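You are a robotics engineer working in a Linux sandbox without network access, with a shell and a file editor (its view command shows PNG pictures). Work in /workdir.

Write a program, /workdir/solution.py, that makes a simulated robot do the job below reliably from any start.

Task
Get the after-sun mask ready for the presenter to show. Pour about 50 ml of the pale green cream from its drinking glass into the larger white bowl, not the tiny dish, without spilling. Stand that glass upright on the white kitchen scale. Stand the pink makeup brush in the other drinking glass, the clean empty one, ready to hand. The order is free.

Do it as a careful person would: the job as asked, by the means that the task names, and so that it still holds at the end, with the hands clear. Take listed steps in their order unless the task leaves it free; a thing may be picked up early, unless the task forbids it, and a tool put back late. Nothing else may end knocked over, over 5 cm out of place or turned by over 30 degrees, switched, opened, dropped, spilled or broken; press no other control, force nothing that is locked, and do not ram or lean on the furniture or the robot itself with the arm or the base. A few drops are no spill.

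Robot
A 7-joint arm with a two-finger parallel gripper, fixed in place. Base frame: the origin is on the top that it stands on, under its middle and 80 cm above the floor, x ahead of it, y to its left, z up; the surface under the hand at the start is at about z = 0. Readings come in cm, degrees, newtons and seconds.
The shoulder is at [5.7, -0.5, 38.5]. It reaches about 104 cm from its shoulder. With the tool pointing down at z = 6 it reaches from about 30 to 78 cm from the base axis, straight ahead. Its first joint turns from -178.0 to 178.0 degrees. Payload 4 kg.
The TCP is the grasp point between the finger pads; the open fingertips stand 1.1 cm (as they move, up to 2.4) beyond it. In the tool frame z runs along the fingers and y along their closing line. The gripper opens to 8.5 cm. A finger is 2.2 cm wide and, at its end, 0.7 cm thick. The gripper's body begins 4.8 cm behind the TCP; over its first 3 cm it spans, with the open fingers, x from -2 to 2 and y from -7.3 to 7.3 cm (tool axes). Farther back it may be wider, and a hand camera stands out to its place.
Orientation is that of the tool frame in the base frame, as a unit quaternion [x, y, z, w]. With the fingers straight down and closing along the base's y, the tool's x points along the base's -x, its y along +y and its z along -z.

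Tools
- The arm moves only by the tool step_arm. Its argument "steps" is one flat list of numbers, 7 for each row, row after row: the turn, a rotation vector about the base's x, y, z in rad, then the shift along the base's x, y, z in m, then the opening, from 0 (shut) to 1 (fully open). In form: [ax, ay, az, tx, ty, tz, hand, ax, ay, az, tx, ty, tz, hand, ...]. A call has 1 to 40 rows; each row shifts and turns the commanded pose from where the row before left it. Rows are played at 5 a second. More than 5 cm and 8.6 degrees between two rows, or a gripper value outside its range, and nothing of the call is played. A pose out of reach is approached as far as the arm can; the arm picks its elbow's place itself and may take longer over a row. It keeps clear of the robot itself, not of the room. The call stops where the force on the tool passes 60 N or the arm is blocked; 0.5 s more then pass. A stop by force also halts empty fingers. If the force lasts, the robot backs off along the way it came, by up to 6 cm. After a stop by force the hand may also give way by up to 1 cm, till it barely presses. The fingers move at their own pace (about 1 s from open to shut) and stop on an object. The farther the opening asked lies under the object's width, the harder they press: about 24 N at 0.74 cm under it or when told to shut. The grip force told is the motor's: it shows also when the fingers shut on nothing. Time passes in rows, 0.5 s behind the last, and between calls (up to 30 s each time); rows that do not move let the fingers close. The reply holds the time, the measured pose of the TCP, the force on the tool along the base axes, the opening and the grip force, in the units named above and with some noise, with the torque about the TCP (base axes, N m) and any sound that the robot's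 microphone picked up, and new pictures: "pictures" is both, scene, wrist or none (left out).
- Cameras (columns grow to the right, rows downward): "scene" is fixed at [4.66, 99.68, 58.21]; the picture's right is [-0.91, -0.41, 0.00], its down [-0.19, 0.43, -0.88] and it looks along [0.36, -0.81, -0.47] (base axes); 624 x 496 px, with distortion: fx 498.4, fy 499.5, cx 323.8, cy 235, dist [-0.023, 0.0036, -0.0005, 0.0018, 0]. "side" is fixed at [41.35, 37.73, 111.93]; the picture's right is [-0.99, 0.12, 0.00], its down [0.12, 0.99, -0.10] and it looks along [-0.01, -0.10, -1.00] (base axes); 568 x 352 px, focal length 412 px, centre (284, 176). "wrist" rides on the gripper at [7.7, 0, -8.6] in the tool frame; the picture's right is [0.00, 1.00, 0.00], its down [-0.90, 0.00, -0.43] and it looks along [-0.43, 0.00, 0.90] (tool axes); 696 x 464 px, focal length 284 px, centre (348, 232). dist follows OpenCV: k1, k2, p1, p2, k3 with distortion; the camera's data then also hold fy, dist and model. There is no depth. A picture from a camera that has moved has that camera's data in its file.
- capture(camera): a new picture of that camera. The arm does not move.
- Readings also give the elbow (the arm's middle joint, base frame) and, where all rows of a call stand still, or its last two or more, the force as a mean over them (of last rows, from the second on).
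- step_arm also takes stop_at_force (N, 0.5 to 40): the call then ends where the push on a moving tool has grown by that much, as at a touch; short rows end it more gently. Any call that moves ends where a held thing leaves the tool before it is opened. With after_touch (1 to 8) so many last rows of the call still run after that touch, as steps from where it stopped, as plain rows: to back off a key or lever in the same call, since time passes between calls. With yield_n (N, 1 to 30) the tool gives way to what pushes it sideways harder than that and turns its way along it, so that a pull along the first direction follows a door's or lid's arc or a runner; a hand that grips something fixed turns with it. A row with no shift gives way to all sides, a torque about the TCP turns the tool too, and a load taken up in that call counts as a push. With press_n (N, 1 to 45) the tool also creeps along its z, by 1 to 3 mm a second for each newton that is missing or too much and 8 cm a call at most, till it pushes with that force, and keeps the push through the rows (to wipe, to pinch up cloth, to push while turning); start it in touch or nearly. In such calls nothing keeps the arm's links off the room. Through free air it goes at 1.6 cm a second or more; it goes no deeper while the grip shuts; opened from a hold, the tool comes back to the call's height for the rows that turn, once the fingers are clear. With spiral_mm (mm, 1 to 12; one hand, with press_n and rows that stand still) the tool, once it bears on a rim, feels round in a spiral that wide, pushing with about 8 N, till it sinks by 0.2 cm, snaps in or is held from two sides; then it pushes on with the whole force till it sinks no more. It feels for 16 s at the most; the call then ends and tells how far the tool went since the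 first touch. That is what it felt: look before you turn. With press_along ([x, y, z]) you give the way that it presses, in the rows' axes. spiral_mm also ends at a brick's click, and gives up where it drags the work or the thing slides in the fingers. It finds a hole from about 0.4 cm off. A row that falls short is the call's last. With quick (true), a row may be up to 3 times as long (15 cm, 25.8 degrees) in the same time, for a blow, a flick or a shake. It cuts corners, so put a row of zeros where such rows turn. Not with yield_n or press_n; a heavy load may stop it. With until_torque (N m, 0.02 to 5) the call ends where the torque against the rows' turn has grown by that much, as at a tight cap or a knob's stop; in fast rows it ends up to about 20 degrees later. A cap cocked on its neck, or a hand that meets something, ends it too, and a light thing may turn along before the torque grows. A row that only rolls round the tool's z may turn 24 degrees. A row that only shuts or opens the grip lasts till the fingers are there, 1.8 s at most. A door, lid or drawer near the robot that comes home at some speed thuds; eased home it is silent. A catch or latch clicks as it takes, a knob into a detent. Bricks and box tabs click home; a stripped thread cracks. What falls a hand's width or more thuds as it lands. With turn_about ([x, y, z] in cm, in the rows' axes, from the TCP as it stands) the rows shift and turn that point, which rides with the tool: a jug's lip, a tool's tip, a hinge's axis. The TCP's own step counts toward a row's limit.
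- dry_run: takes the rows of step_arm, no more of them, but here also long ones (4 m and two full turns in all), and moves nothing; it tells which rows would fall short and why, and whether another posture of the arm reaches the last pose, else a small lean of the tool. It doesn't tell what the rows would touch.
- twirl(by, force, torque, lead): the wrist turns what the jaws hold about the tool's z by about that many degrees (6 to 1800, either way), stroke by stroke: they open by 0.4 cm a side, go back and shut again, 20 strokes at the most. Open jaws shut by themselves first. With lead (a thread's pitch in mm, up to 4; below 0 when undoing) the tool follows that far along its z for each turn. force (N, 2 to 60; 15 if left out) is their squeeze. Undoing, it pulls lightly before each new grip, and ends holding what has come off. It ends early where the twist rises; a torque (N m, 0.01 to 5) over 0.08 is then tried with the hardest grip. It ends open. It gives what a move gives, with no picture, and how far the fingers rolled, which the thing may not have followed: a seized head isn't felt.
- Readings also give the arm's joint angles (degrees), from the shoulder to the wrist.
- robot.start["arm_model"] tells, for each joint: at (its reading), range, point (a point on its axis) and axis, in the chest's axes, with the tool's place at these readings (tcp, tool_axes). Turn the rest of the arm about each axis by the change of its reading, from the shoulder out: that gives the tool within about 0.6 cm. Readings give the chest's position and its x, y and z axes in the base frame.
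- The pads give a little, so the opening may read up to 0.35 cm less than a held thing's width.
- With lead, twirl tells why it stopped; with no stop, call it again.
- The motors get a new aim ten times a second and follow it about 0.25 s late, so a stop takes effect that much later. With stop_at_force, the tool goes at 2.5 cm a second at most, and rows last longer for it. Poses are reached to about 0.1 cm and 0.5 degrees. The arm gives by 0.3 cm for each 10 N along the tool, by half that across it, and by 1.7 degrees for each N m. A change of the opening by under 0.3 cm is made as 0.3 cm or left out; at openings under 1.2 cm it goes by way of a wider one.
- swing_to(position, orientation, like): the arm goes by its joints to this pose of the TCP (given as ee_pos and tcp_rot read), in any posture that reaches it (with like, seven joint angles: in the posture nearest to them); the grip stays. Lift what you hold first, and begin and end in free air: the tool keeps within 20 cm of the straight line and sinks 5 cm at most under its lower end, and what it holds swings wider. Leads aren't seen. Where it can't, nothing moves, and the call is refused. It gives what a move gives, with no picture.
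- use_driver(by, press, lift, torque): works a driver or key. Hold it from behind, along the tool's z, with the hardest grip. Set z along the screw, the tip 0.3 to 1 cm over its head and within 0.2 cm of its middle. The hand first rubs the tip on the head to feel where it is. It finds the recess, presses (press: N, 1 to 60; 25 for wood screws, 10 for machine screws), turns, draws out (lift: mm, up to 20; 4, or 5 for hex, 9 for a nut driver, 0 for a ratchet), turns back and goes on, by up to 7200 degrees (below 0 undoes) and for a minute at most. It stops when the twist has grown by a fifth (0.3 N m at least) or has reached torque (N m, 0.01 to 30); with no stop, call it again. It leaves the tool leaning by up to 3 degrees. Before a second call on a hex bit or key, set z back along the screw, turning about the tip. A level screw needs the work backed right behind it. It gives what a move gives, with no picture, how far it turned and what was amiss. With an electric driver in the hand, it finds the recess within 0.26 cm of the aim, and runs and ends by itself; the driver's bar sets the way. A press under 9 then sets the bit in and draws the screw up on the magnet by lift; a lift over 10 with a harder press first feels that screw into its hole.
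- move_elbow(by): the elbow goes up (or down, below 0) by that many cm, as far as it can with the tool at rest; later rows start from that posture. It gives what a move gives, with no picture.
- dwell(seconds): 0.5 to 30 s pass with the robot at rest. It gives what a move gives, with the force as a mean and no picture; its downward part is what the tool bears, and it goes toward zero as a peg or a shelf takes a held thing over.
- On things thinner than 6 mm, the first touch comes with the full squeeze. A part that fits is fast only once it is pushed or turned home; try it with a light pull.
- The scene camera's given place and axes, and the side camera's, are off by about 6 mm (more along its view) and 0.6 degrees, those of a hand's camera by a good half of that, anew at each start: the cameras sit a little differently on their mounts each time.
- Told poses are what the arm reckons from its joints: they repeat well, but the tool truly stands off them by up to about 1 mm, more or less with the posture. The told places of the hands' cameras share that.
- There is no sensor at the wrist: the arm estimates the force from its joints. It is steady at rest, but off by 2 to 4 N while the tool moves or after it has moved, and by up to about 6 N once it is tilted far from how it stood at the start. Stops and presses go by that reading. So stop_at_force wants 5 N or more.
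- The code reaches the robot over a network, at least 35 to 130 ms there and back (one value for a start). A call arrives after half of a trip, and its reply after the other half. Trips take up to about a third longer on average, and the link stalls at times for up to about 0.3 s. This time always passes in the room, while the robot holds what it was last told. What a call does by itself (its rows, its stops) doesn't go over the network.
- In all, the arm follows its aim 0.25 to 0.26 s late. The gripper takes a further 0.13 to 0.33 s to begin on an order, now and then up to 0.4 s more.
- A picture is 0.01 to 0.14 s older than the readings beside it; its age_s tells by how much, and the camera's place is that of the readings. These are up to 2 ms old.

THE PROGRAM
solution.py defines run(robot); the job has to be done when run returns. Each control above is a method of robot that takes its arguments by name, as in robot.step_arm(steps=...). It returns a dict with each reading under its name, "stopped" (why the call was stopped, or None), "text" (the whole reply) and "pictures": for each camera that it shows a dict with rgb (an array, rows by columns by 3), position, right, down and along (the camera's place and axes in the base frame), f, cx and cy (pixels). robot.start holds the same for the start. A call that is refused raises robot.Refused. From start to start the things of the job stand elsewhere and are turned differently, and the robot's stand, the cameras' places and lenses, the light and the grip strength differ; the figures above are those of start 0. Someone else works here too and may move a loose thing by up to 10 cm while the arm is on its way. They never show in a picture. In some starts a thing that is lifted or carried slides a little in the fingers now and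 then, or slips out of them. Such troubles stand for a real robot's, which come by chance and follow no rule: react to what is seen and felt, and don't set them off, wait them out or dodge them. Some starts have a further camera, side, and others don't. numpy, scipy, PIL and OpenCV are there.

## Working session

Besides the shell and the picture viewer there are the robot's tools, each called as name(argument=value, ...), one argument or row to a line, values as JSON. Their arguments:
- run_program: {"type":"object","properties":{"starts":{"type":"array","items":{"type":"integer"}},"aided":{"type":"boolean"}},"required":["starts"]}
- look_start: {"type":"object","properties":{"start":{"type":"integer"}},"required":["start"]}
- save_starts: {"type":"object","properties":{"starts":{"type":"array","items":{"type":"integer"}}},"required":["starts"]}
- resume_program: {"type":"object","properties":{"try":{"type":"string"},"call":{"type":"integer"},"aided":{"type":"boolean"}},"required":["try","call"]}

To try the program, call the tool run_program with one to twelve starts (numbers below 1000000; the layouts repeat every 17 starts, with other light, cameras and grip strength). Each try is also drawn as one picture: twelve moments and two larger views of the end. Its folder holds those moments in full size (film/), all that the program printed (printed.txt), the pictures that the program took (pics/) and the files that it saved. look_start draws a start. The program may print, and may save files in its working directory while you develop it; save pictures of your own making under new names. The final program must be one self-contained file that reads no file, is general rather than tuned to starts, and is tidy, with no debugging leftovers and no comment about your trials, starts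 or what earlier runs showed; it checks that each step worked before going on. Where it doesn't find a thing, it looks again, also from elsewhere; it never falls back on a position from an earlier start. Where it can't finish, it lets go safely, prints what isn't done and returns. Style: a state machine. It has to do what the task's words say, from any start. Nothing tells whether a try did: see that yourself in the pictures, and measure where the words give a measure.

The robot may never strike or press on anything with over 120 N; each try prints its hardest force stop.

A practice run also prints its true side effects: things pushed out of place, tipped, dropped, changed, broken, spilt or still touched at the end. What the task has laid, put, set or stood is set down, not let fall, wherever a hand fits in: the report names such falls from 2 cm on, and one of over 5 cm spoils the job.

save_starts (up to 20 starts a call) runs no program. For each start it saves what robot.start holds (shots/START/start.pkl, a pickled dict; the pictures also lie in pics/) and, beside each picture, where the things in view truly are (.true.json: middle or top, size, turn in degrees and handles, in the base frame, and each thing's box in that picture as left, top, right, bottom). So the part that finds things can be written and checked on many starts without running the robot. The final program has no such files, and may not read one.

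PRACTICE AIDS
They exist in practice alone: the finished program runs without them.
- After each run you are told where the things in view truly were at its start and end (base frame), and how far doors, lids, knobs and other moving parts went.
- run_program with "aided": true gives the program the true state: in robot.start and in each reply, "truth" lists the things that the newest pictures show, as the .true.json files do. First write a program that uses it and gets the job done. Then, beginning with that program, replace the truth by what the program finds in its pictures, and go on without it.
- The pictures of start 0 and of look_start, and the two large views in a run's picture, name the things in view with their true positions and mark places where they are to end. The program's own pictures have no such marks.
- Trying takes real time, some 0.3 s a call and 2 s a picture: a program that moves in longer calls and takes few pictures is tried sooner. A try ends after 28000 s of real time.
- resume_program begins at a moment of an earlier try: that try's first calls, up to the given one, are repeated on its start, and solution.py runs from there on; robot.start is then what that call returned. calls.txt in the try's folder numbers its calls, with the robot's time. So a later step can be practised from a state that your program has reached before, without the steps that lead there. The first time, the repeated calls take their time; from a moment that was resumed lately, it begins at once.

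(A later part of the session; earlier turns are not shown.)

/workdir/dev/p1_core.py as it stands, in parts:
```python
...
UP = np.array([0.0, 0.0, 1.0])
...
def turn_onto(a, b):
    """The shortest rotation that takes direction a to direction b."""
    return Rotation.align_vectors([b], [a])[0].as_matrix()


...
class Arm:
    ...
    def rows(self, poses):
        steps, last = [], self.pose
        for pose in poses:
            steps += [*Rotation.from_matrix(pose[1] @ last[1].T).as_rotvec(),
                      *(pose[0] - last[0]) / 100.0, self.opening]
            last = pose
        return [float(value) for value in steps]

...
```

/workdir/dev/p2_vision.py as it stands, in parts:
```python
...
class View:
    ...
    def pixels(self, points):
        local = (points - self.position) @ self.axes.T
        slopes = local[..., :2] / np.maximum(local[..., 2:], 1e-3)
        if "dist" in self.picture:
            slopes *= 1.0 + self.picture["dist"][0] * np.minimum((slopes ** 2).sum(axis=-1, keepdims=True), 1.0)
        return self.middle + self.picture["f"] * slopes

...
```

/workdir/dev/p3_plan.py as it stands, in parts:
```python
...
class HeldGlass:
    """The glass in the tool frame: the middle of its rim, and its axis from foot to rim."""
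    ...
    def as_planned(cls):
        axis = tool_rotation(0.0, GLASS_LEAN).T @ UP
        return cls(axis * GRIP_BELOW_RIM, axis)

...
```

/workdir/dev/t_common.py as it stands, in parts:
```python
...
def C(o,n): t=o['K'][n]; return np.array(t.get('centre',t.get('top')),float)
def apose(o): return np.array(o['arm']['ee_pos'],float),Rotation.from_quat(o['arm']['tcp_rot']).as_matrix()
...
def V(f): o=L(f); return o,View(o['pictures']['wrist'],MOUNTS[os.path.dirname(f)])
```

```bash
cd /workdir; cat > /tmp/t8.py <<'E'
exec(open('/workdir/dev/t_common.py').read())
from PIL import Image,ImageDraw
g0=HeldGlass.as_planned(); rows=[]
for f in ['007_start4/wayS0','007_start4/held0','007_start4/p0_75','007_start6/held0','007_start6/p0_1','007_start7/held0','006_start3/grasp0','006_start3/held0','007_start17/held0']:
    o,v=V(f'/workdir/runs/{f}.pkl'); p,R=apose(o); c=C(o,G); t=o['K'][G]['tilt']
    ax=UP if t==0 else R@g0.axis; m=c+4.47*ax; fr=turn_onto(R@g0.axis,ax)@R@g0.frame
    a,rr=np.meshgrid(np.radians(np.arange(0,360,0.25)-90),np.arange(4.7,3.0,-0.0125))
    P=m+(np.cos(a)*rr)[...,None]*fr[:,0]+(np.sin(a)*rr)[...,None]*fr[:,1]; px=v.pixels(P).astype(np.float32)
    im=cv2.remap(v.picture['rgb'],px[...,0],px[...,1],cv2.INTER_CUBIC); im=(255*(im/255.)**0.7).astype(np.uint8); im[int((4.7-3.87)/0.0125),::12]=(255,0,0)
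    I=Image.fromarray(im); ImageDraw.Draw(I).text((2,2),f,fill='red'); rows.append(np.array(I))
Image.fromarray(np.vstack(rows)).save('/tmp/m.png')
E
python3 /tmp/t8.py
```

```text
(no output)
```

View /tmp/m.png

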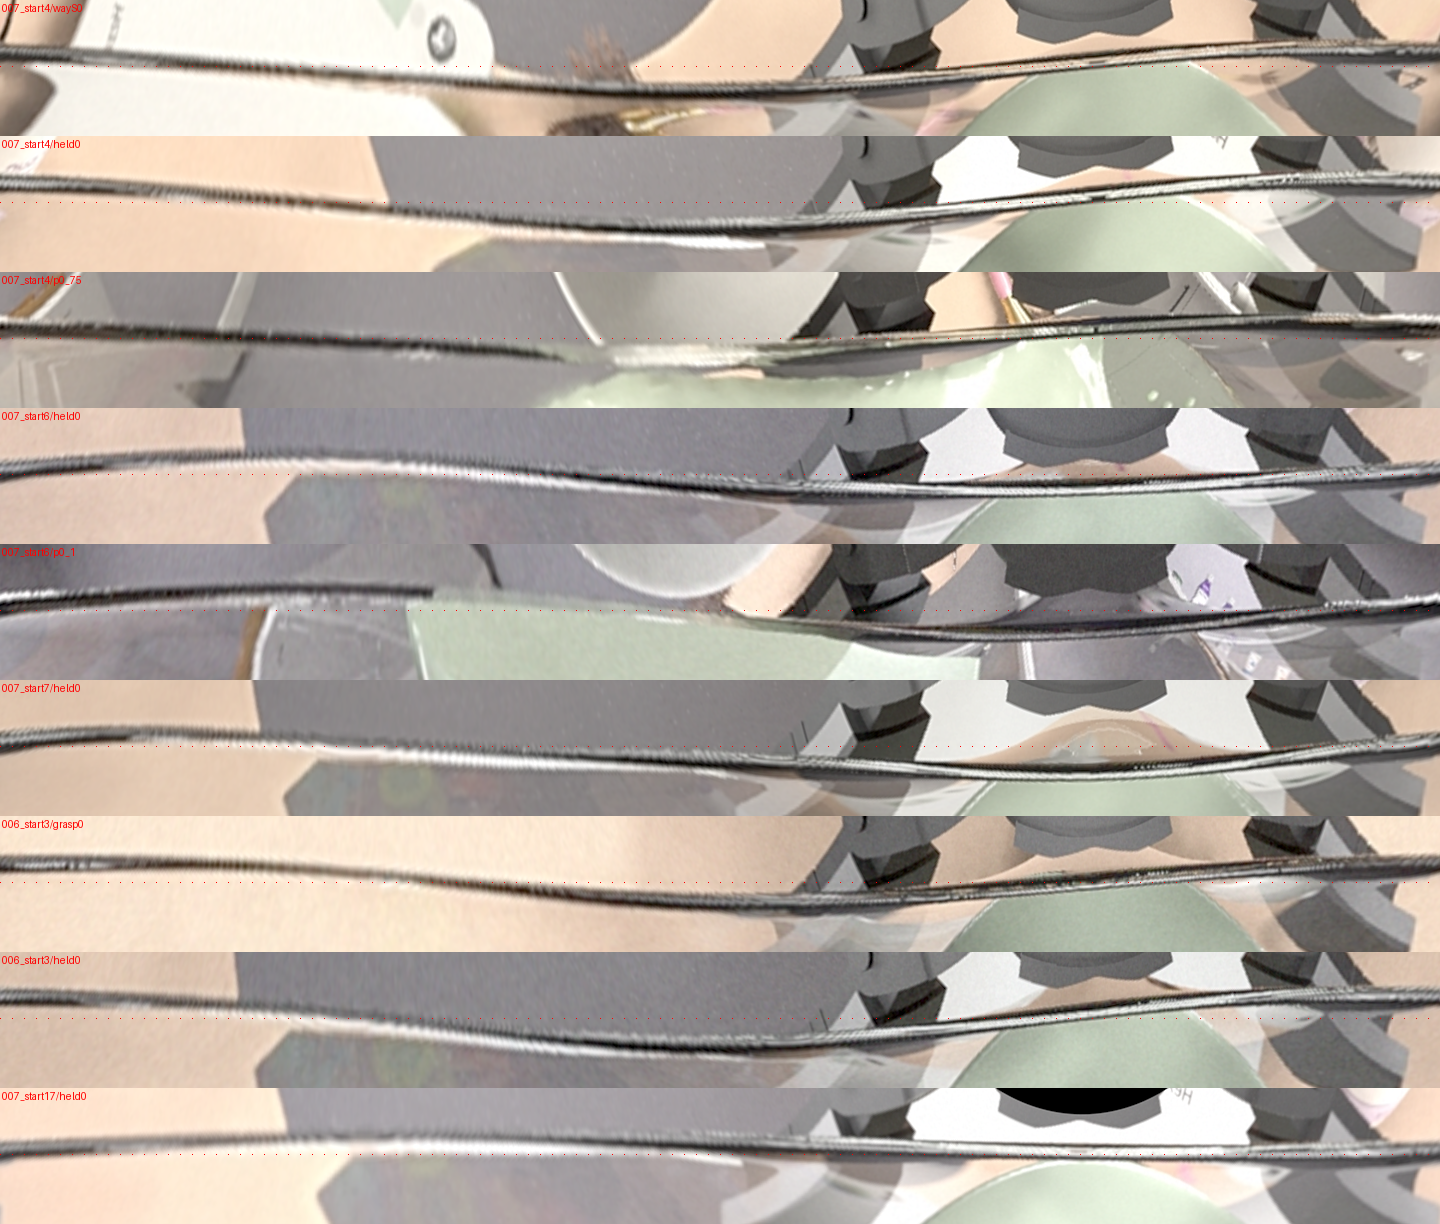

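```bash
cd /workdir; ls; ls dev; wc -l dev/*.py
```

```text
dev
lay.py
pics
runs
shots
solution.py
start0
base.py
crop.py
disp.py
exp2.py
exp3.py
exp4.py
exp_pour.py
mont.py
mounts.pkl
p1_core.py
p2_vision.py
p3_plan.py
t_common.py
vis.py
   40 dev/base.py
   13 dev/crop.py
   15 dev/disp.py
   73 dev/exp2.py
   96 dev/exp3.py
   66 dev/exp4.py
   40 dev/exp_pour.py
   13 dev/mont.py
  187 dev/p1_core.py
  331 dev/p2_vision.py
  186 dev/p3_plan.py
   24 dev/t_common.py
   15 dev/vis.py
 1099 total
```

```bash
cd /workdir; cat dev/p1_core.py; cat dev/p3_plan.py
```

```text
import math

import cv2
import numpy as np
from scipy import ndimage, optimize
from scipy.spatial.transform import Rotation

# Lengths are in cm and angles in degrees. A pose is (position, rotation matrix).
UP = np.array([0.0, 0.0, 1.0])

GLASS_HEIGHT, GLASS_RADIUS, GLASS_FOOT_RADIUS, GLASS_FLOOR = 9.2, 3.95, 3.45, 1.5
BOWL_HEIGHT, BOWL_RADIUS = 6.8, 7.5
SCALE_HEIGHT = 1.8
BRUSH_LENGTH, BRUSH_AXIS_HEIGHT = 17.3, 1.55

SHOULDER = np.array([6.0, 0.0, 38.5])
UPPER_ARM, FOREARM, HAND_LENGTH = 42.1, 31.4, 30.95
JOINT_LIMITS = np.array([175.0, 126.0, 175.0, 145.0, 175.0, 117.0, 175.0])
FULL_OPENING = 8.5


class Trouble(Exception):
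    """A step did not work out as planned."""


# ---------------------------------------------------------------- geometry

def heading(azimuth):
    return np.array([math.cos(math.radians(azimuth)), math.sin(math.radians(azimuth)), 0.0])


def azimuth_of(vector):
    return math.degrees(math.atan2(vector[1], vector[0]))


def bearing(point):
    """The direction in which a point lies from the arm's own axis."""
    return azimuth_of(np.asarray(point)[:2] - SHOULDER[:2])


def wrapped(angle):
    return (angle + 180.0) % 360.0 - 180.0


def unit(vector):
    return vector / np.linalg.norm(vector)


def at_height(point, z):
    return np.array([point[0], point[1], z])


def turn(axis, angle):
    return Rotation.from_rotvec(unit(axis) * math.radians(angle)).as_matrix()


def turn_onto(a, b):
    """The shortest rotation that takes direction a to direction b."""
    return Rotation.align_vectors([b], [a])[0].as_matrix()


def angle_between(a, b):
    return math.degrees(math.acos(np.clip(unit(a) @ unit(b), -1.0, 1.0)))


def tool_rotation(azimuth, lean):
    """Fingers leaning from straight down toward the azimuth, with the camera on that side."""
    c, s = math.cos(math.radians(lean)), math.sin(math.radians(lean))
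    x, z = heading(azimuth) * c + UP * s, heading(azimuth) * s - UP * c
    return np.column_stack([x, np.cross(z, x), z])


def shifted(pose, offset):
    return pose[0] + offset, pose[1]


def backed(pose, distance):
    return shifted(pose, -distance * pose[1][:, 2])


def between(start, end, step, step_angle):
    """Evenly spaced poses after start, up to and including end."""
    rotation = Rotation.from_matrix(end[1] @ start[1].T).as_rotvec()
    count = max(1, math.ceil(max(np.linalg.norm(end[0] - start[0]) / step,
                                 math.degrees(np.linalg.norm(rotation)) / step_angle) - 1e-6))
    return [(start[0] + (end[0] - start[0]) * k / count,
             Rotation.from_rotvec(rotation * k / count).as_matrix() @ start[1])
            for k in range(1, count + 1)]


def through(start, poses, step, step_angle):
    path = [start]
    for pose in poses:
        path += between(path[-1], pose, step, step_angle)
    return path[1:]


def posture(pose, bend):
    """Joint angles for a pose with the elbow up and the wrist bent one way (+1) or the other (-1).

    Also gives the elbow's place, and by how much the wrist lies within the arm's span.
    """
    to_wrist = pose[0] - HAND_LENGTH * pose[1][:, 2] - SHOULDER
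    distance = np.linalg.norm(to_wrist)
    slack = min(distance - 25.0, UPPER_ARM + FOREARM - distance)
    distance = np.clip(distance, 20.0, UPPER_ARM + FOREARM - 0.01)
    along = unit(to_wrist)
    q1 = math.atan2(along[1], along[0])
    q2 = math.acos(along[2]) - math.acos(
        (UPPER_ARM ** 2 + distance ** 2 - FOREARM ** 2) / (2 * UPPER_ARM * distance))
    q4 = math.acos((distance ** 2 - UPPER_ARM ** 2 - FOREARM ** 2) / (2 * UPPER_ARM * FOREARM))
    forearm = Rotation.from_euler("ZY", [q1, q2 + q4]).as_matrix()
    m = forearm.T @ pose[1] @ np.diag([-1.0, -1.0, 1.0])
    q5 = -math.atan2(bend * m[1, 2], bend * m[0, 2])
    q6 = bend * math.acos(np.clip(m[2, 2], -1.0, 1.0))
    q7 = -math.atan2(bend * m[2, 1], -bend * m[2, 0])
    elbow = SHOULDER + UPPER_ARM * (heading(math.degrees(q1)) * math.sin(q2) + UP * math.cos(q2))
    return np.degrees([q1, q2, 0.0, q4, q5, q6, q7]), elbow, slack


# ---------------------------------------------------------------- the arm

class Arm:
    """Moves the tool through poses and keeps its newest readings."""

    def __init__(self, robot):
        self.robot = robot
        self.reply = robot.start
        self.opening = 1.0

    @property
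    def pose(self):
        return np.array(self.reply["ee_pos"], float), Rotation.from_quat(self.reply["tcp_rot"]).as_matrix()

    @property
    def width(self):
        return self.reply["gripper_width"]

    @property
    def stopped(self):
        return self.reply["stopped"]

    def rows(self, poses):
        steps, last = [], self.pose
        for pose in poses:
            steps += [*Rotation.from_matrix(pose[1] @ last[1].T).as_rotvec(),
                      *(pose[0] - last[0]) / 100.0, self.opening]
            last = pose
        return [float(value) for value in steps]

    def follow(self, poses, touch=None):
        """Play closely spaced poses. Returns whether the last one was reached."""
        options = {} if touch is None else {"stop_at_force": touch}
        steps = self.rows(poses)
        for first in range(0, len(steps), 280):
            self.reply = self.robot.step_arm(steps=steps[first:first + 280], **options)
            if self.stopped:
                return False
        return self.is_at(poses[-1])

    def is_at(self, pose):
        position, rotation = self.pose
        off = math.degrees(Rotation.from_matrix(pose[1] @ rotation.T).magnitude())
        return np.linalg.norm(pose[0] - position) < 1.0 and off < 3.0

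    def move(self, *poses, step=3.0, step_angle=7.0, touch=None):
        return self.follow(through(self.pose, poses, step, step_angle), touch)

    def can_reach(self, poses):
        return "fall short" not in self.robot.dry_run(steps=self.rows(poses))["text"]

    def swing(self, pose, bend):
        """Go by the joints to a pose in free air. Returns whether it was reached."""
        like = np.clip(posture(pose, bend)[0], 1 - JOINT_LIMITS, JOINT_LIMITS - 1)
        try:
            self.reply = self.robot.swing_to(position=pose[0].tolist(), like=like.tolist(),
                                             orientation=Rotation.from_matrix(pose[1]).as_quat().tolist())
        except self.robot.Refused:
            return False
        return self.is_at(pose)

    def set_opening(self, width):
        self.opening = float(np.clip(width / FULL_OPENING, 0.0, 1.0))
        self.reply = self.robot.step_arm(steps=([0.0] * 6 + [self.opening]) * 2)

    def wait(self, seconds):
        self.reply = self.robot.dwell(seconds=seconds)


# ---------------------------------------------------------------- planning

GLASS_LEAN = 65.0       # the fingers' lean from straight down while they hold the glass upright
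GRIP_BELOW_RIM = 3.25
APPROACH = 8.0          # the last stretch to a grasp, along the fingers
CARRY_RIM_HEIGHT = GLASS_HEIGHT + 10.5
LIP_ANGLE = 70.0        # where the cream leaves the rim: this far round from the side away from the hand
LIP_HEIGHT = 10.5
STEEPEST_TILT = 128.0
BRUSH_GRIP = 10.8       # from the handle's end to the middle of the ferrule
BRUSH_OPENING = 3.5
BRUSH_REST_LEAN = 28.0
LOW_CLUTTER = 3.0       # flat things up to this high may lie anywhere

# Spheres (x, y, z, radius) in the tool frame that cover the hand behind the fingers, and its camera.
HAND_SPHERES = np.array([
    [0, 5.2, -6.5, 2.1], [0, -5.2, -6.5, 2.1], [0, 4.5, -9, 2.1], [0, -4.5, -9, 2.1], [0, 0, -7, 2.1],
    [0, 0, -11, 4.1], [0, 0, -15, 4.2], [-4.2, 0, -11, 2.0], [-4.2, 0, -13, 2.0],
    [7.9, 0, -9.8, 2.3], [5.5, 0, -12, 1.8], [5.5, 3, -19, 2.4], [5.5, -3, -19, 2.4],
    [0, 0, -20, 4.3], [0, 0, -25, 4.5], [0, 0, -31, 5.8]], float)
PLATE_MIDDLE, PLATE_HALF_SIZE, PLATE_TOP = np.array([1.5, 3.8]), np.array([10.8, 17.5]), 10.0
ROBOT_POSTS = [(6.0, 0.0, 5.5, 44.0), (-5.0, 16.5, 4.5, 150.0)]


def finger_spheres(width):
    y, reach = width / 2, 1.1 + 1.3 * (1 - (width / FULL_OPENING) ** 2)
    return np.array([[x, side * (y + out), reach - back, radius] for side in (-1, 1) for x in (-0.6, 0.6)
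                     for out, back, radius in ((0.4, 0.5, 0.5), (0.6, 2.2, 0.7), (1.1, 4.2, 1.1))])


def clearance(poses, spheres, posts):
    """The least gap between the tool's spheres and the robot's stand or upright posts (x, y, radius, top)."""
    points = np.concatenate([position + spheres[:, :3] @ rotation.T for position, rotation in poses])
    posts = np.vstack([ROBOT_POSTS, *posts])
    aside = np.linalg.norm(points[:, None, :2] - posts[None, :, :2], axis=2) - posts[:, 2]
    off_plate = np.abs(points[:, :2] - PLATE_MIDDLE) - PLATE_HALF_SIZE
    aside = np.column_stack([aside, np.linalg.norm(np.maximum(off_plate, 0), axis=1)])
    above = points[:, 2:] - np.append(posts[:, 3], PLATE_TOP)
    gaps = np.hypot(np.maximum(aside, 0), np.maximum(above, 0)) + np.minimum(np.maximum(aside, above), 0)
    return float((gaps.min(axis=1) - np.tile(spheres[:, 3], len(poses))).min())


def strain(poses, bend):
    """How near the poses bring the arm to the ends of its span and of its wrist joints: 0 is at ease."""
    worst = 0.0
    for pose in poses:
        joints, _, slack = posture(pose, bend)
        margins = (JOINT_LIMITS - np.abs(joints))[4:]
        worst = max(worst, (7.0 - slack) / 6.0, ((28.0 - margins) / 25.0).max())
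    return worst


def rank(options):
    """Sort options (gap, strain, bother, plan), best first, and leave out those that would touch something."""
    def cost(option):
        gap, effort, bother, _ = option
        return 1.5 * (max(0.0, 3.5 - gap) / 3.0) ** 2 + effort ** 2 + bother
    return [option[3] for option in sorted(options, key=cost) if option[0] > 0.3 and option[1] < 1.3]


class HeldGlass:
    """The glass in the tool frame: the middle of its rim, and its axis from foot to rim."""

    def __init__(self, rim, axis):
        self.rim, self.axis = np.asarray(rim, float), unit(np.asarray(axis, float))
        ahead = unit(np.cross([0.0, -1.0, 0.0], self.axis))
        self.frame = np.column_stack([ahead, np.cross(self.axis, ahead), self.axis])

    @classmethod
    def as_planned(cls):
        axis = tool_rotation(0.0, GLASS_LEAN).T @ UP
        return cls(axis * GRIP_BELOW_RIM, axis)

    def spheres(self):
        ring = np.array([heading(angle) for angle in range(0, 360, 30)]) @ self.frame.T
        points = [self.rim - depth * self.axis + radius * ring for depth, radius in
                  ((0.0, GLASS_RADIUS), (GLASS_HEIGHT / 2, 3.7), (GLASS_HEIGHT, GLASS_FOOT_RADIUS))]
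        return np.column_stack([np.concatenate(points), np.full(36, 0.1)])

    def pose(self, rim, rotation):
        rotation = rotation @ self.frame.T
        return rim - rotation @ self.rim, rotation

    def upright(self, place, rim_height, azimuth):
        """The tool's pose with the glass upright over a place and the hand pointing along the azimuth."""
        return self.pose(at_height(place, rim_height), turn(UP, azimuth))

    def pouring(self, bowl, azimuth, side, tilt):
        """The tool's pose with the glass tipped to one side and its lip over the middle of the bowl."""
        way = heading(azimuth + side * LIP_ANGLE)
        tipping = turn(np.cross(UP, way), tilt)
        height = max(LIP_HEIGHT, LIP_HEIGHT + GLASS_HEIGHT * math.cos(math.radians(tilt)) * 1.0)
        lip = at_height(bowl, height) - 0.5 * way
        return self.pose(lip - tipping @ way * GLASS_RADIUS, tipping @ turn(UP, azimuth))


def glass_grasps(place, base, posts, hint):
    """Azimuths from which the hand can take, or leave, a glass that stands at a place on a base that high."""
    glass, spheres, options = HeldGlass.as_planned(), np.vstack([HAND_SPHERES, finger_spheres(FULL_OPENING)]), []
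    for swing in range(-130, 131, 10):
        azimuth = bearing(place) + swing
        grasp = glass.upright(place, base + GLASS_HEIGHT, azimuth)
        poses = [grasp, backed(grasp, APPROACH / 2), backed(grasp, APPROACH),
                 shifted(backed(grasp, APPROACH), 14 * UP), shifted(grasp, 10 * UP)]
        options.append((clearance(poses, spheres, posts), strain(poses, -1),
                        abs(swing - hint) / 300.0, azimuth))
    return rank(options)


def pour_plans(glass, bowl, posts, hint):
    """Pairs of the hand's azimuth and the side to tip to."""
    spheres, options = np.vstack([HAND_SPHERES, glass.spheres()]), []
    for swing in range(-120, 121, 10):
        azimuth = bearing(bowl) + swing
        for side in (-1, 1):
            poses = [glass.pouring(bowl, azimuth, side, tilt) for tilt in np.linspace(0, STEEPEST_TILT, 9)]
            options.append((clearance(poses, spheres, posts), strain(poses, -1),
                            abs(swing - hint) / 300.0, (azimuth, side)))
    return rank(options)


def carry_path(glass, start, start_azimuth, end, end_azimuth):
    """Poses that keep the glass upright on an arc round the arm's axis."""
    reach = [np.linalg.norm(np.asarray(point)[:2] - SHOULDER[:2]) for point in (start, end)]
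    first = bearing(start)
    sweep = wrapped(bearing(end) - first)
    swings = wrapped(start_azimuth - first), wrapped(end_azimuth - bearing(end))
    poses = []
    for share in np.linspace(0, 1, 7):
        direction = first + share * sweep
        place = SHOULDER + heading(direction) * np.interp(share, [0, 1], reach)
        poses.append(glass.upright(place, CARRY_RIM_HEIGHT, direction + np.interp(share, [0, 1], swings)))
    return poses


class HeldBrush:
    """The brush in the tool frame: the end of its handle, and its axis from there to the bristles."""

    def __init__(self, tip, axis):
        self.tip, self.axis = np.asarray(tip, float), unit(np.asarray(axis, float))
        ahead = unit(np.cross([0.0, -1.0, 0.0], self.axis))
        self.frame = np.column_stack([ahead, np.cross(self.axis, ahead), self.axis])

    def standing(self, tip, azimuth, lean):
        """The tool's pose with the handle's end at tip and the brush leaning along the azimuth."""
        rotation = turn(UP, azimuth) @ turn(np.array([0.0, 1.0, 0.0]), lean) @ self.frame.T
        return tip - rotation @ self.tip, rotation

    def insertion(self, tumbler, azimuth):
        """Poses over the tumbler, in its mouth and at rest in it."""
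        return [self.standing(at_height(tumbler, height) - back * heading(azimuth), azimuth, BRUSH_REST_LEAN)
                for height, back in ((GLASS_HEIGHT + 5.0, 0.0), (GLASS_HEIGHT - 1.0, 0.0), (GLASS_FLOOR, 1.9))]


def brush_grasp(tip, azimuth, lean):
    """The tool's pose on the ferrule of a lying brush, with the camera on the bristles' side."""
    rotation = tool_rotation(azimuth, -lean)
    height = 0.35 + 2.4 * math.cos(math.radians(lean)) + 1.1 * abs(math.sin(math.radians(lean)))
    ferrule = at_height(tip, BRUSH_AXIS_HEIGHT) + BRUSH_GRIP * heading(azimuth)
    return ferrule + rotation[:, 2] * (height - BRUSH_AXIS_HEIGHT) / rotation[2, 2], rotation


def brush_grasps(tip, azimuth, posts):
    options = []
    for lean in range(-20, 21, 5):
        grasp = brush_grasp(tip, azimuth, lean)
        poses = [grasp, shifted(grasp, 4 * UP), shifted(grasp, 12 * UP)]
        slack = min(posture(pose, 1)[2] for pose in poses)
        options.append((clearance(poses, HAND_SPHERES, posts), max(0.0, (7.0 - slack) / 6.0),
                        abs(lean - 10) / 100.0, lean))
    return rank(options)


def brush_rests(brush, tumbler, posts):
    """Azimuths along which the hand can stand the brush in the tumbler."""
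    options = []
    for swing in range(-90, 91, 10):
        azimuth = bearing(tumbler) + swing
        poses = brush.insertion(tumbler, azimuth)
        poses.append(backed(poses[-1], APPROACH))
        head = np.append(brush.tip + (BRUSH_LENGTH - 2.5) * brush.axis, 3.0)
        options.append((clearance(poses, np.vstack([HAND_SPHERES, head]), posts), strain(poses, -1),
                        abs(swing - 20) / 300.0, azimuth))
    return rank(options)
```

```bash
cd /workdir; cat dev/p2_vision.py
```

```text
# ---------------------------------------------------------------- seeing

RIM_RADIUS, RIM_HEIGHT = 3.87, 9.07     # of the dark line that a glass's rim shows
SCALE_HALF_SIZE = np.array([11.0, 8.5])  # the scale's x runs from its middle to its display
PAN_PLACE, DISPLAY_PLACE, BUTTON_PLACE = np.array([[-1.8, 0.0], [8.2, 0.0], [8.6, 5.5]])
HANDLE_LENGTH = 9.5
MOUNT_DOUBT = np.array([0.3, 0.3, 0.6, 0.3, 0.3, 0.3])
FINE_CIRCLE = np.array([heading(angle) for angle in range(0, 360, 3)])
CIRCLE = FINE_CIRCLE[::3]


class View:
    """A picture and its camera. The mount is a correction to the camera's told place and axes."""

    def __init__(self, picture, mount):
        self.picture, self.mount = picture, mount
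        self.told_axes = np.array([picture[name] for name in ("right", "down", "along")], float)
        smooth = cv2.GaussianBlur(np.asarray(picture["rgb"], np.float32), (0, 0), 0.7)
        red, green, blue = channels = np.moveaxis(np.log(smooth + 8.0), 2, 0)
        self.light = channels.mean(axis=0)
        self.white = 2 * channels.min(axis=0) - channels.max(axis=0)
        self.magenta = red + blue - 2 * green
        self.warm = red - blue

    @property
    def position(self):
        return self.picture["position"] + self.mount[:3] @ self.told_axes

    @property
    def axes(self):
        return Rotation.from_rotvec(self.mount[3:], degrees=True).as_matrix() @ self.told_axes

    @property
    def middle(self):
        return np.array([self.picture["cx"], self.picture["cy"]])

    def pixels(self, points):
        local = (points - self.position) @ self.axes.T
        slopes = local[..., :2] / np.maximum(local[..., 2:], 1e-3)
        if "dist" in self.picture:
            slopes *= 1.0 + self.picture["dist"][0] * np.minimum((slopes ** 2).sum(axis=-1, keepdims=True), 1.0)
        return self.middle + self.picture["f"] * slopes

    def rays(self, pixels):
        axes = self.axes
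        return (pixels - self.middle) / self.picture["f"] @ axes[:2] + axes[2]

    def on_plane(self, pixels, origin, normal=UP):
        rays, position = self.rays(pixels), self.position
        return position + rays * ((origin - position) @ normal / (rays @ normal))[..., None]

    def sample(self, layer, points):
        """A layer's values where the points show; NaN outside the picture."""
        pixels = self.pixels(points)
        return ndimage.map_coordinates(layer, [pixels[..., 1], pixels[..., 0]], order=1, cval=np.nan)

    def contrast(self, layer, dark, *light):
        """By how much the layer is lower at the dark points than at all their light partners."""
        lightest = np.min([self.sample(layer, points) for points in light], axis=0)
        return np.nan_to_num(lightest - self.sample(layer, dark))


def grid(middle, reach, step):
    """Level points round a middle, as rows by columns by 3."""
    offsets = np.arange(-reach, reach + step / 2, step)
    x, y = np.meshgrid(offsets, offsets, indexing="ij")
    return middle + np.stack([x, y, np.zeros_like(x)], axis=-1)


def disc(middle, radius):
    points = grid(middle, radius, radius / 6).reshape(-1, 3)
    return points[np.linalg.norm(points - middle, axis=1) <= radius]


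def apart(a, b):
    return float(np.linalg.norm(np.asarray(a)[:2] - np.asarray(b)[:2]))


def share(values, test):
    """The share of the values in view that pass a test."""
    values = values[np.isfinite(values)]
    return float(test(values).mean()) if len(values) else 0.0


def cream_share(view, middle, radius):
    return share(view.sample(view.magenta, disc(middle, radius)), lambda magenta: magenta < -0.1)


def rim_contrast(view, middles, outward, radius=RIM_RADIUS):
    return view.contrast(view.light, *(middles + outward * (radius + out) for out in (0.0, -0.42, 0.42)))


def rim_score(view, middles, outward=CIRCLE):
    """How much of a dark rim shows round each of the middles, from 0 to 1."""
    return np.clip(rim_contrast(view, middles[..., None, :], outward) / 0.15, 0.0, 1.0).mean(axis=-1)


def rim_pixels(view, middle, outward, reach):
    """The pixels of the dark line that runs within reach of a supposed rim."""
    offsets = np.arange(-reach, reach, 0.02)
    profiles = view.sample(view.light, middle + outward[:, None] * (RIM_RADIUS + np.arange(
        -reach - 0.6, reach + 0.6, 0.02))[:, None])
    profiles = ndimage.gaussian_filter1d(profiles, 4.0, axis=1, truncate=2.0)
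    left, centre, right = (profiles[:, first:first + len(offsets)] for first in (12, 30, 48))
    depth = np.nan_to_num(np.where(np.minimum(left, right) > centre, (left + right) / 2 - centre, 0.0))
    points = middle + outward * (RIM_RADIUS + offsets[depth.argmax(axis=1)])[:, None]
    return view.pixels(points[depth.max(axis=1) > 0.05])


def rim_misfit(view, pixels, middle, normal=UP):
    return np.linalg.norm(view.on_plane(pixels, middle, normal) - middle, axis=-1) - RIM_RADIUS


def solve(residuals, guess):
    return optimize.least_squares(residuals, guess, loss="soft_l1").x


def find_rims(view, near, base, reach):
    """The middles of the rims of upright glasses within reach of a place, the clearest first."""
    places = grid(at_height(near, base + RIM_HEIGHT), reach, 0.25)
    scores = rim_score(view, places, CIRCLE[::5])
    likely = scores > 0.35
    scores[likely] = rim_score(view, places[likely])
    peaks = (scores == ndimage.maximum_filter(scores, 17)) & (scores > 0.55)
    return list(places[peaks][np.argsort(-scores[peaks])])


class Rim:
    """The rim of a standing glass, with the sightings (view, pixels) that show it at this place."""

    def __init__(self, middle):
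        self.middle, self.sightings = np.array(middle, float), []

    @property
    def base(self):
        return self.middle[2] - RIM_HEIGHT

    def has_cream(self):
        inside = at_height(self.middle, self.base + 3.0)
        return max(cream_share(view, inside, 2.0) for view, _ in self.sightings) > 0.3


class Eye:
    """The wrist camera. It corrects its mount so that the sightings of each standing glass agree."""

    def __init__(self, robot):
        self.robot = robot
        self.mount = np.zeros(6)
        self.rims = []

    def look(self):
        return View(self.robot.capture(camera="wrist")["pictures"]["wrist"], self.mount)

    def note(self, view, middle, known):
        """Book a sighting to the one of the known rims that stands there, or to a new one, and return it."""
        rim = next((rim for rim in known if np.linalg.norm(rim.middle - middle) < 1.6), None)
        if rim is None:
            rim = Rim(middle)
            self.rims.append(rim)
        rim.sightings.append((view, rim_pixels(view, middle, CIRCLE, 0.35)))
        return rim

    def adjust(self):
        def residuals(values):
            self.mount[:] = values[:6]
            for rim, place in zip(self.rims, values[6:].reshape(-1, 2)):
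                rim.middle[:2] = place
            return np.concatenate([self.mount / MOUNT_DOUBT] + [
                rim_misfit(view, pixels, rim.middle) / 0.12 for rim in self.rims for view, pixels in rim.sightings])
        residuals(solve(residuals, np.concatenate([self.mount] + [rim.middle[:2] for rim in self.rims])))


def fit_held_rim(view, pose, guess):
    """The middle and axis, in the tool frame, of the rim of the glass in the fingers; None if none shows."""
    position, rotation = pose

    def placed(shift, pivot, roll=0.0):
        turned = rotation @ Rotation.from_rotvec([roll, pivot, 0.0], degrees=True).as_matrix() @ guess.frame
        return position + (guess.rim + shift) @ rotation.T, turned

    shifts = grid(np.zeros(3), 3.0, 0.15).reshape(-1, 3)[:, [0, 2, 1]]
    best = (0.0, None)
    for pivot in range(-28, 29, 4):
        middles, turned = placed(shifts, pivot)
        scores = rim_score(view, middles, CIRCLE @ turned.T)
        if scores.max() > best[0]:
            best = (scores.max(), np.append(shifts[scores.argmax()], [pivot, 0.0]))
    if best[0] < 0.5:
        return None
    values = best[1]
    for reach in (0.3, 0.2):
        middle, turned = placed(values[:3], *values[3:])
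        pixels = rim_pixels(view, middle, FINE_CIRCLE @ turned.T, reach)

        def residuals(values):
            middle, turned = placed(values[:3], *values[3:])
            return np.append(rim_misfit(view, pixels, middle, turned[:, 2]) / 0.04, values[4] / 1.0)
        values = solve(residuals, values)
    return guess.rim + values[:3], turn(np.array([0.0, 1.0, 0.0]), values[3]) @ guess.axis


def whiter_inside(view, inner, outer):
    """How clearly the inner points are whiter than their outer partners, from 0 to 1."""
    return np.clip(view.contrast(view.white, outer, inner) / 0.2, -1.0, 1.0).mean(axis=-1)


def find_bowl(view, near, reach):
    """The clearness and the middle of the best match for the white bowl within reach of a place."""
    middle = at_height(near, BOWL_HEIGHT)
    for span, step, margin in ((reach, 0.6, 0.55), (0.8, 0.1, 0.25)):
        places = grid(middle, span, step).reshape(-1, 1, 3)
        scores = whiter_inside(view, places + CIRCLE * (BOWL_RADIUS - margin), places + CIRCLE * (BOWL_RADIUS + margin))
        middle = places[scores.argmax(), 0]
    wall = view.sample(view.warm, middle + CIRCLE * (BOWL_RADIUS - 1.0))
    return scores.max() * share(wall, lambda warm: abs(warm) < 0.22), middle


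class Scale:
    """Where the kitchen scale stands."""

    def __init__(self, middle, azimuth):
        self.middle, self.azimuth = middle, azimuth

    def points(self, local):
        return self.middle + np.asarray(local) @ [heading(self.azimuth), heading(self.azimuth + 90)]

    @property
    def pan(self):
        return self.points(PAN_PLACE)


def scale_score(view, middles, azimuth, margin):
    """How well a white slab with a dark button shows round each of the middles."""
    spread = np.linspace(-0.75, 0.75, 7)
    edge = np.array([point for side in (-1, 1) for along in spread for point in ((side, along), (along, side))])
    outward = np.trunc(edge)
    scale = Scale(middles[:, None], azimuth)
    outline = whiter_inside(view, *(scale.points(edge * SCALE_HALF_SIZE + outward * out) for out in (-margin, margin)))
    ring = CIRCLE[::5, :2]
    button = whiter_inside(view, scale.points(BUTTON_PLACE + 1.5 * ring), scale.points(BUTTON_PLACE + 0.6 * ring))
    face = view.sample(view.warm, scale.points(edge * SCALE_HALF_SIZE * 0.7))
    return (0.7 * outline + 0.3 * button) * (1.0 - (abs(face) > 0.22).mean(axis=-1))


def find_scale(view, near, reach):
    """The clearness and the place of the best match for the scale within reach of a place."""
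    places = grid(at_height(near, SCALE_HEIGHT), reach, 1.0).reshape(-1, 3)
    places = places[abs(view.sample(view.warm, places)) < 0.3] if reach > 20 else places
    score, scale = 0.0, Scale(at_height(near, SCALE_HEIGHT), 0.0)
    for turns, margin in ((range(0, 360, 10), 1.0), (range(-8, 9, 2), 0.7)):
        if len(places):
            azimuths = [scale.azimuth + angle for angle in turns]
            scores = np.array([scale_score(view, places, azimuth, margin) for azimuth in azimuths])
            way, place = np.unravel_index(scores.argmax(), scores.shape)
            score, scale = scores.max(), Scale(places[place], azimuths[way])
            places = grid(scale.middle, 1.2, 0.2).reshape(-1, 3)
    return score, scale


def pink_patches(view, points, gap):
    """Masks over a grid of points, one for each patch with the colour of the brush's handle."""
    magenta, warm, light = (view.sample(layer, points) for layer in (view.magenta, view.warm, view.light))
    pink = ndimage.binary_opening((magenta > 0.16) & (magenta < 0.9) & (warm > 0.0) & (warm < 0.45) & (light > 4.0))
    labels, count = ndimage.label(ndimage.binary_closing(pink, iterations=gap))
    return [labels == label for label in range(1, count + 1) if (labels == label).sum() > 150]


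def find_brush(view, near, reach):
    """The end of the handle and the azimuth toward the bristles of a lying brush; None if none shows."""
    plane = grid(at_height(near, BRUSH_AXIS_HEIGHT), reach + HANDLE_LENGTH, 0.12)
    best = (0.6, None)
    for patch in pink_patches(view, plane, 3):
        points = plane[patch]
        middle = points.mean(axis=0)
        along = np.linalg.svd(points - middle, full_matrices=False)[2][0]
        length, width = (np.ptp(np.percentile(points @ way, [1, 99])) for way in (along, np.cross(UP, along)))
        if not (6.0 < length < 11.0 and 0.8 < width < 2.0 and np.median(view.sample(view.warm, points)) < 0.39):
            continue
        shade = np.median(view.sample(view.light, points)) - 0.5
        for way in (along, -along):
            collar = middle + way * np.percentile((points - middle) @ way, 99.5)
            ferrule, bristles = disc(collar + 1.5 * way, 0.6), disc(collar + 5.2 * way, 1.0)
            dark = share(view.sample(view.light, bristles), lambda light: light < shade)
            brown = share(view.sample(view.warm, bristles), lambda warm: warm > 0.06)
            gold = share(view.sample(view.magenta, ferrule), lambda magenta: magenta < -0.04)
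            if dark * (brown + gold) > best[0]:
                best = (dark * (brown + gold), (collar - HANDLE_LENGTH * way, azimuth_of(way)))
    return best[1]


def fit_held_brush(view, pose, guess):
    """The handle's end and the axis, in the tool frame, of the brush in the fingers; None if it isn't there."""
    position, rotation = pose
    along, across = np.meshgrid(np.arange(-7.0, 13.0, 0.06), np.arange(-2.0, 2.01, 0.06), indexing="ij")
    plane = position + (guess.tip + along[..., None] * guess.axis + across[..., None] * guess.frame[:, 1]) @ rotation.T
    patches = pink_patches(view, plane, 4)
    if not patches:
        return None
    patch = max(patches, key=np.sum)
    points, along = plane[patch], along[patch]
    camera = (view.position - position) @ rotation
    rays = [unit((points[end].mean(axis=0) - position) @ rotation - camera)
            for end in (along < along.min() + 0.3, along > along.max() - 0.4)]
    expected = guess.tip, guess.tip + (HANDLE_LENGTH - 0.3) * guess.axis

    def ends(distances):
        return [camera + ray * distance for ray, distance in zip(rays, distances)]

    def residuals(distances):
        tip, collar = ends(distances)
        return np.concatenate([[(np.linalg.norm(collar - tip) - HANDLE_LENGTH + 0.3) / 0.3],
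                               (tip - expected[0]) / 3.0, (collar - expected[1]) / 0.6])
    tip, collar = ends(solve(residuals, [np.linalg.norm(end - camera) for end in expected]))
    return tip, unit(collar - tip)


def find_tall_things(scene, views, near, reach):
    """Posts (x, y, radius, top) where a vivid colour shows over the table both from the side and from above."""
    from_side = ndimage.maximum_filter(scene.magenta * (scene.light > 3.6), 9)
    places = grid(at_height(near, 0.0), reach, 1.0)
    tops = np.zeros(places.shape[:2])
    for height in np.arange(6.0, 23.0, 1.0):
        points = places + height * UP
        magenta, light = (np.array([view.sample(getattr(view, name), points) for view in views])
                          for name in ("magenta", "light"))
        plain = (magenta < 0.4) & (light > 4.6)
        tops[(scene.sample(from_side, points) > 0.6) & (magenta > 0.6).any(axis=0) & ~plain.any(axis=0)] = height
    tall = (tops > 0) & (tops == ndimage.maximum_filter(tops, 3))
    return [(*place[:2], 2.5, top) for place, top in zip(places[tall], tops[tall])]
```

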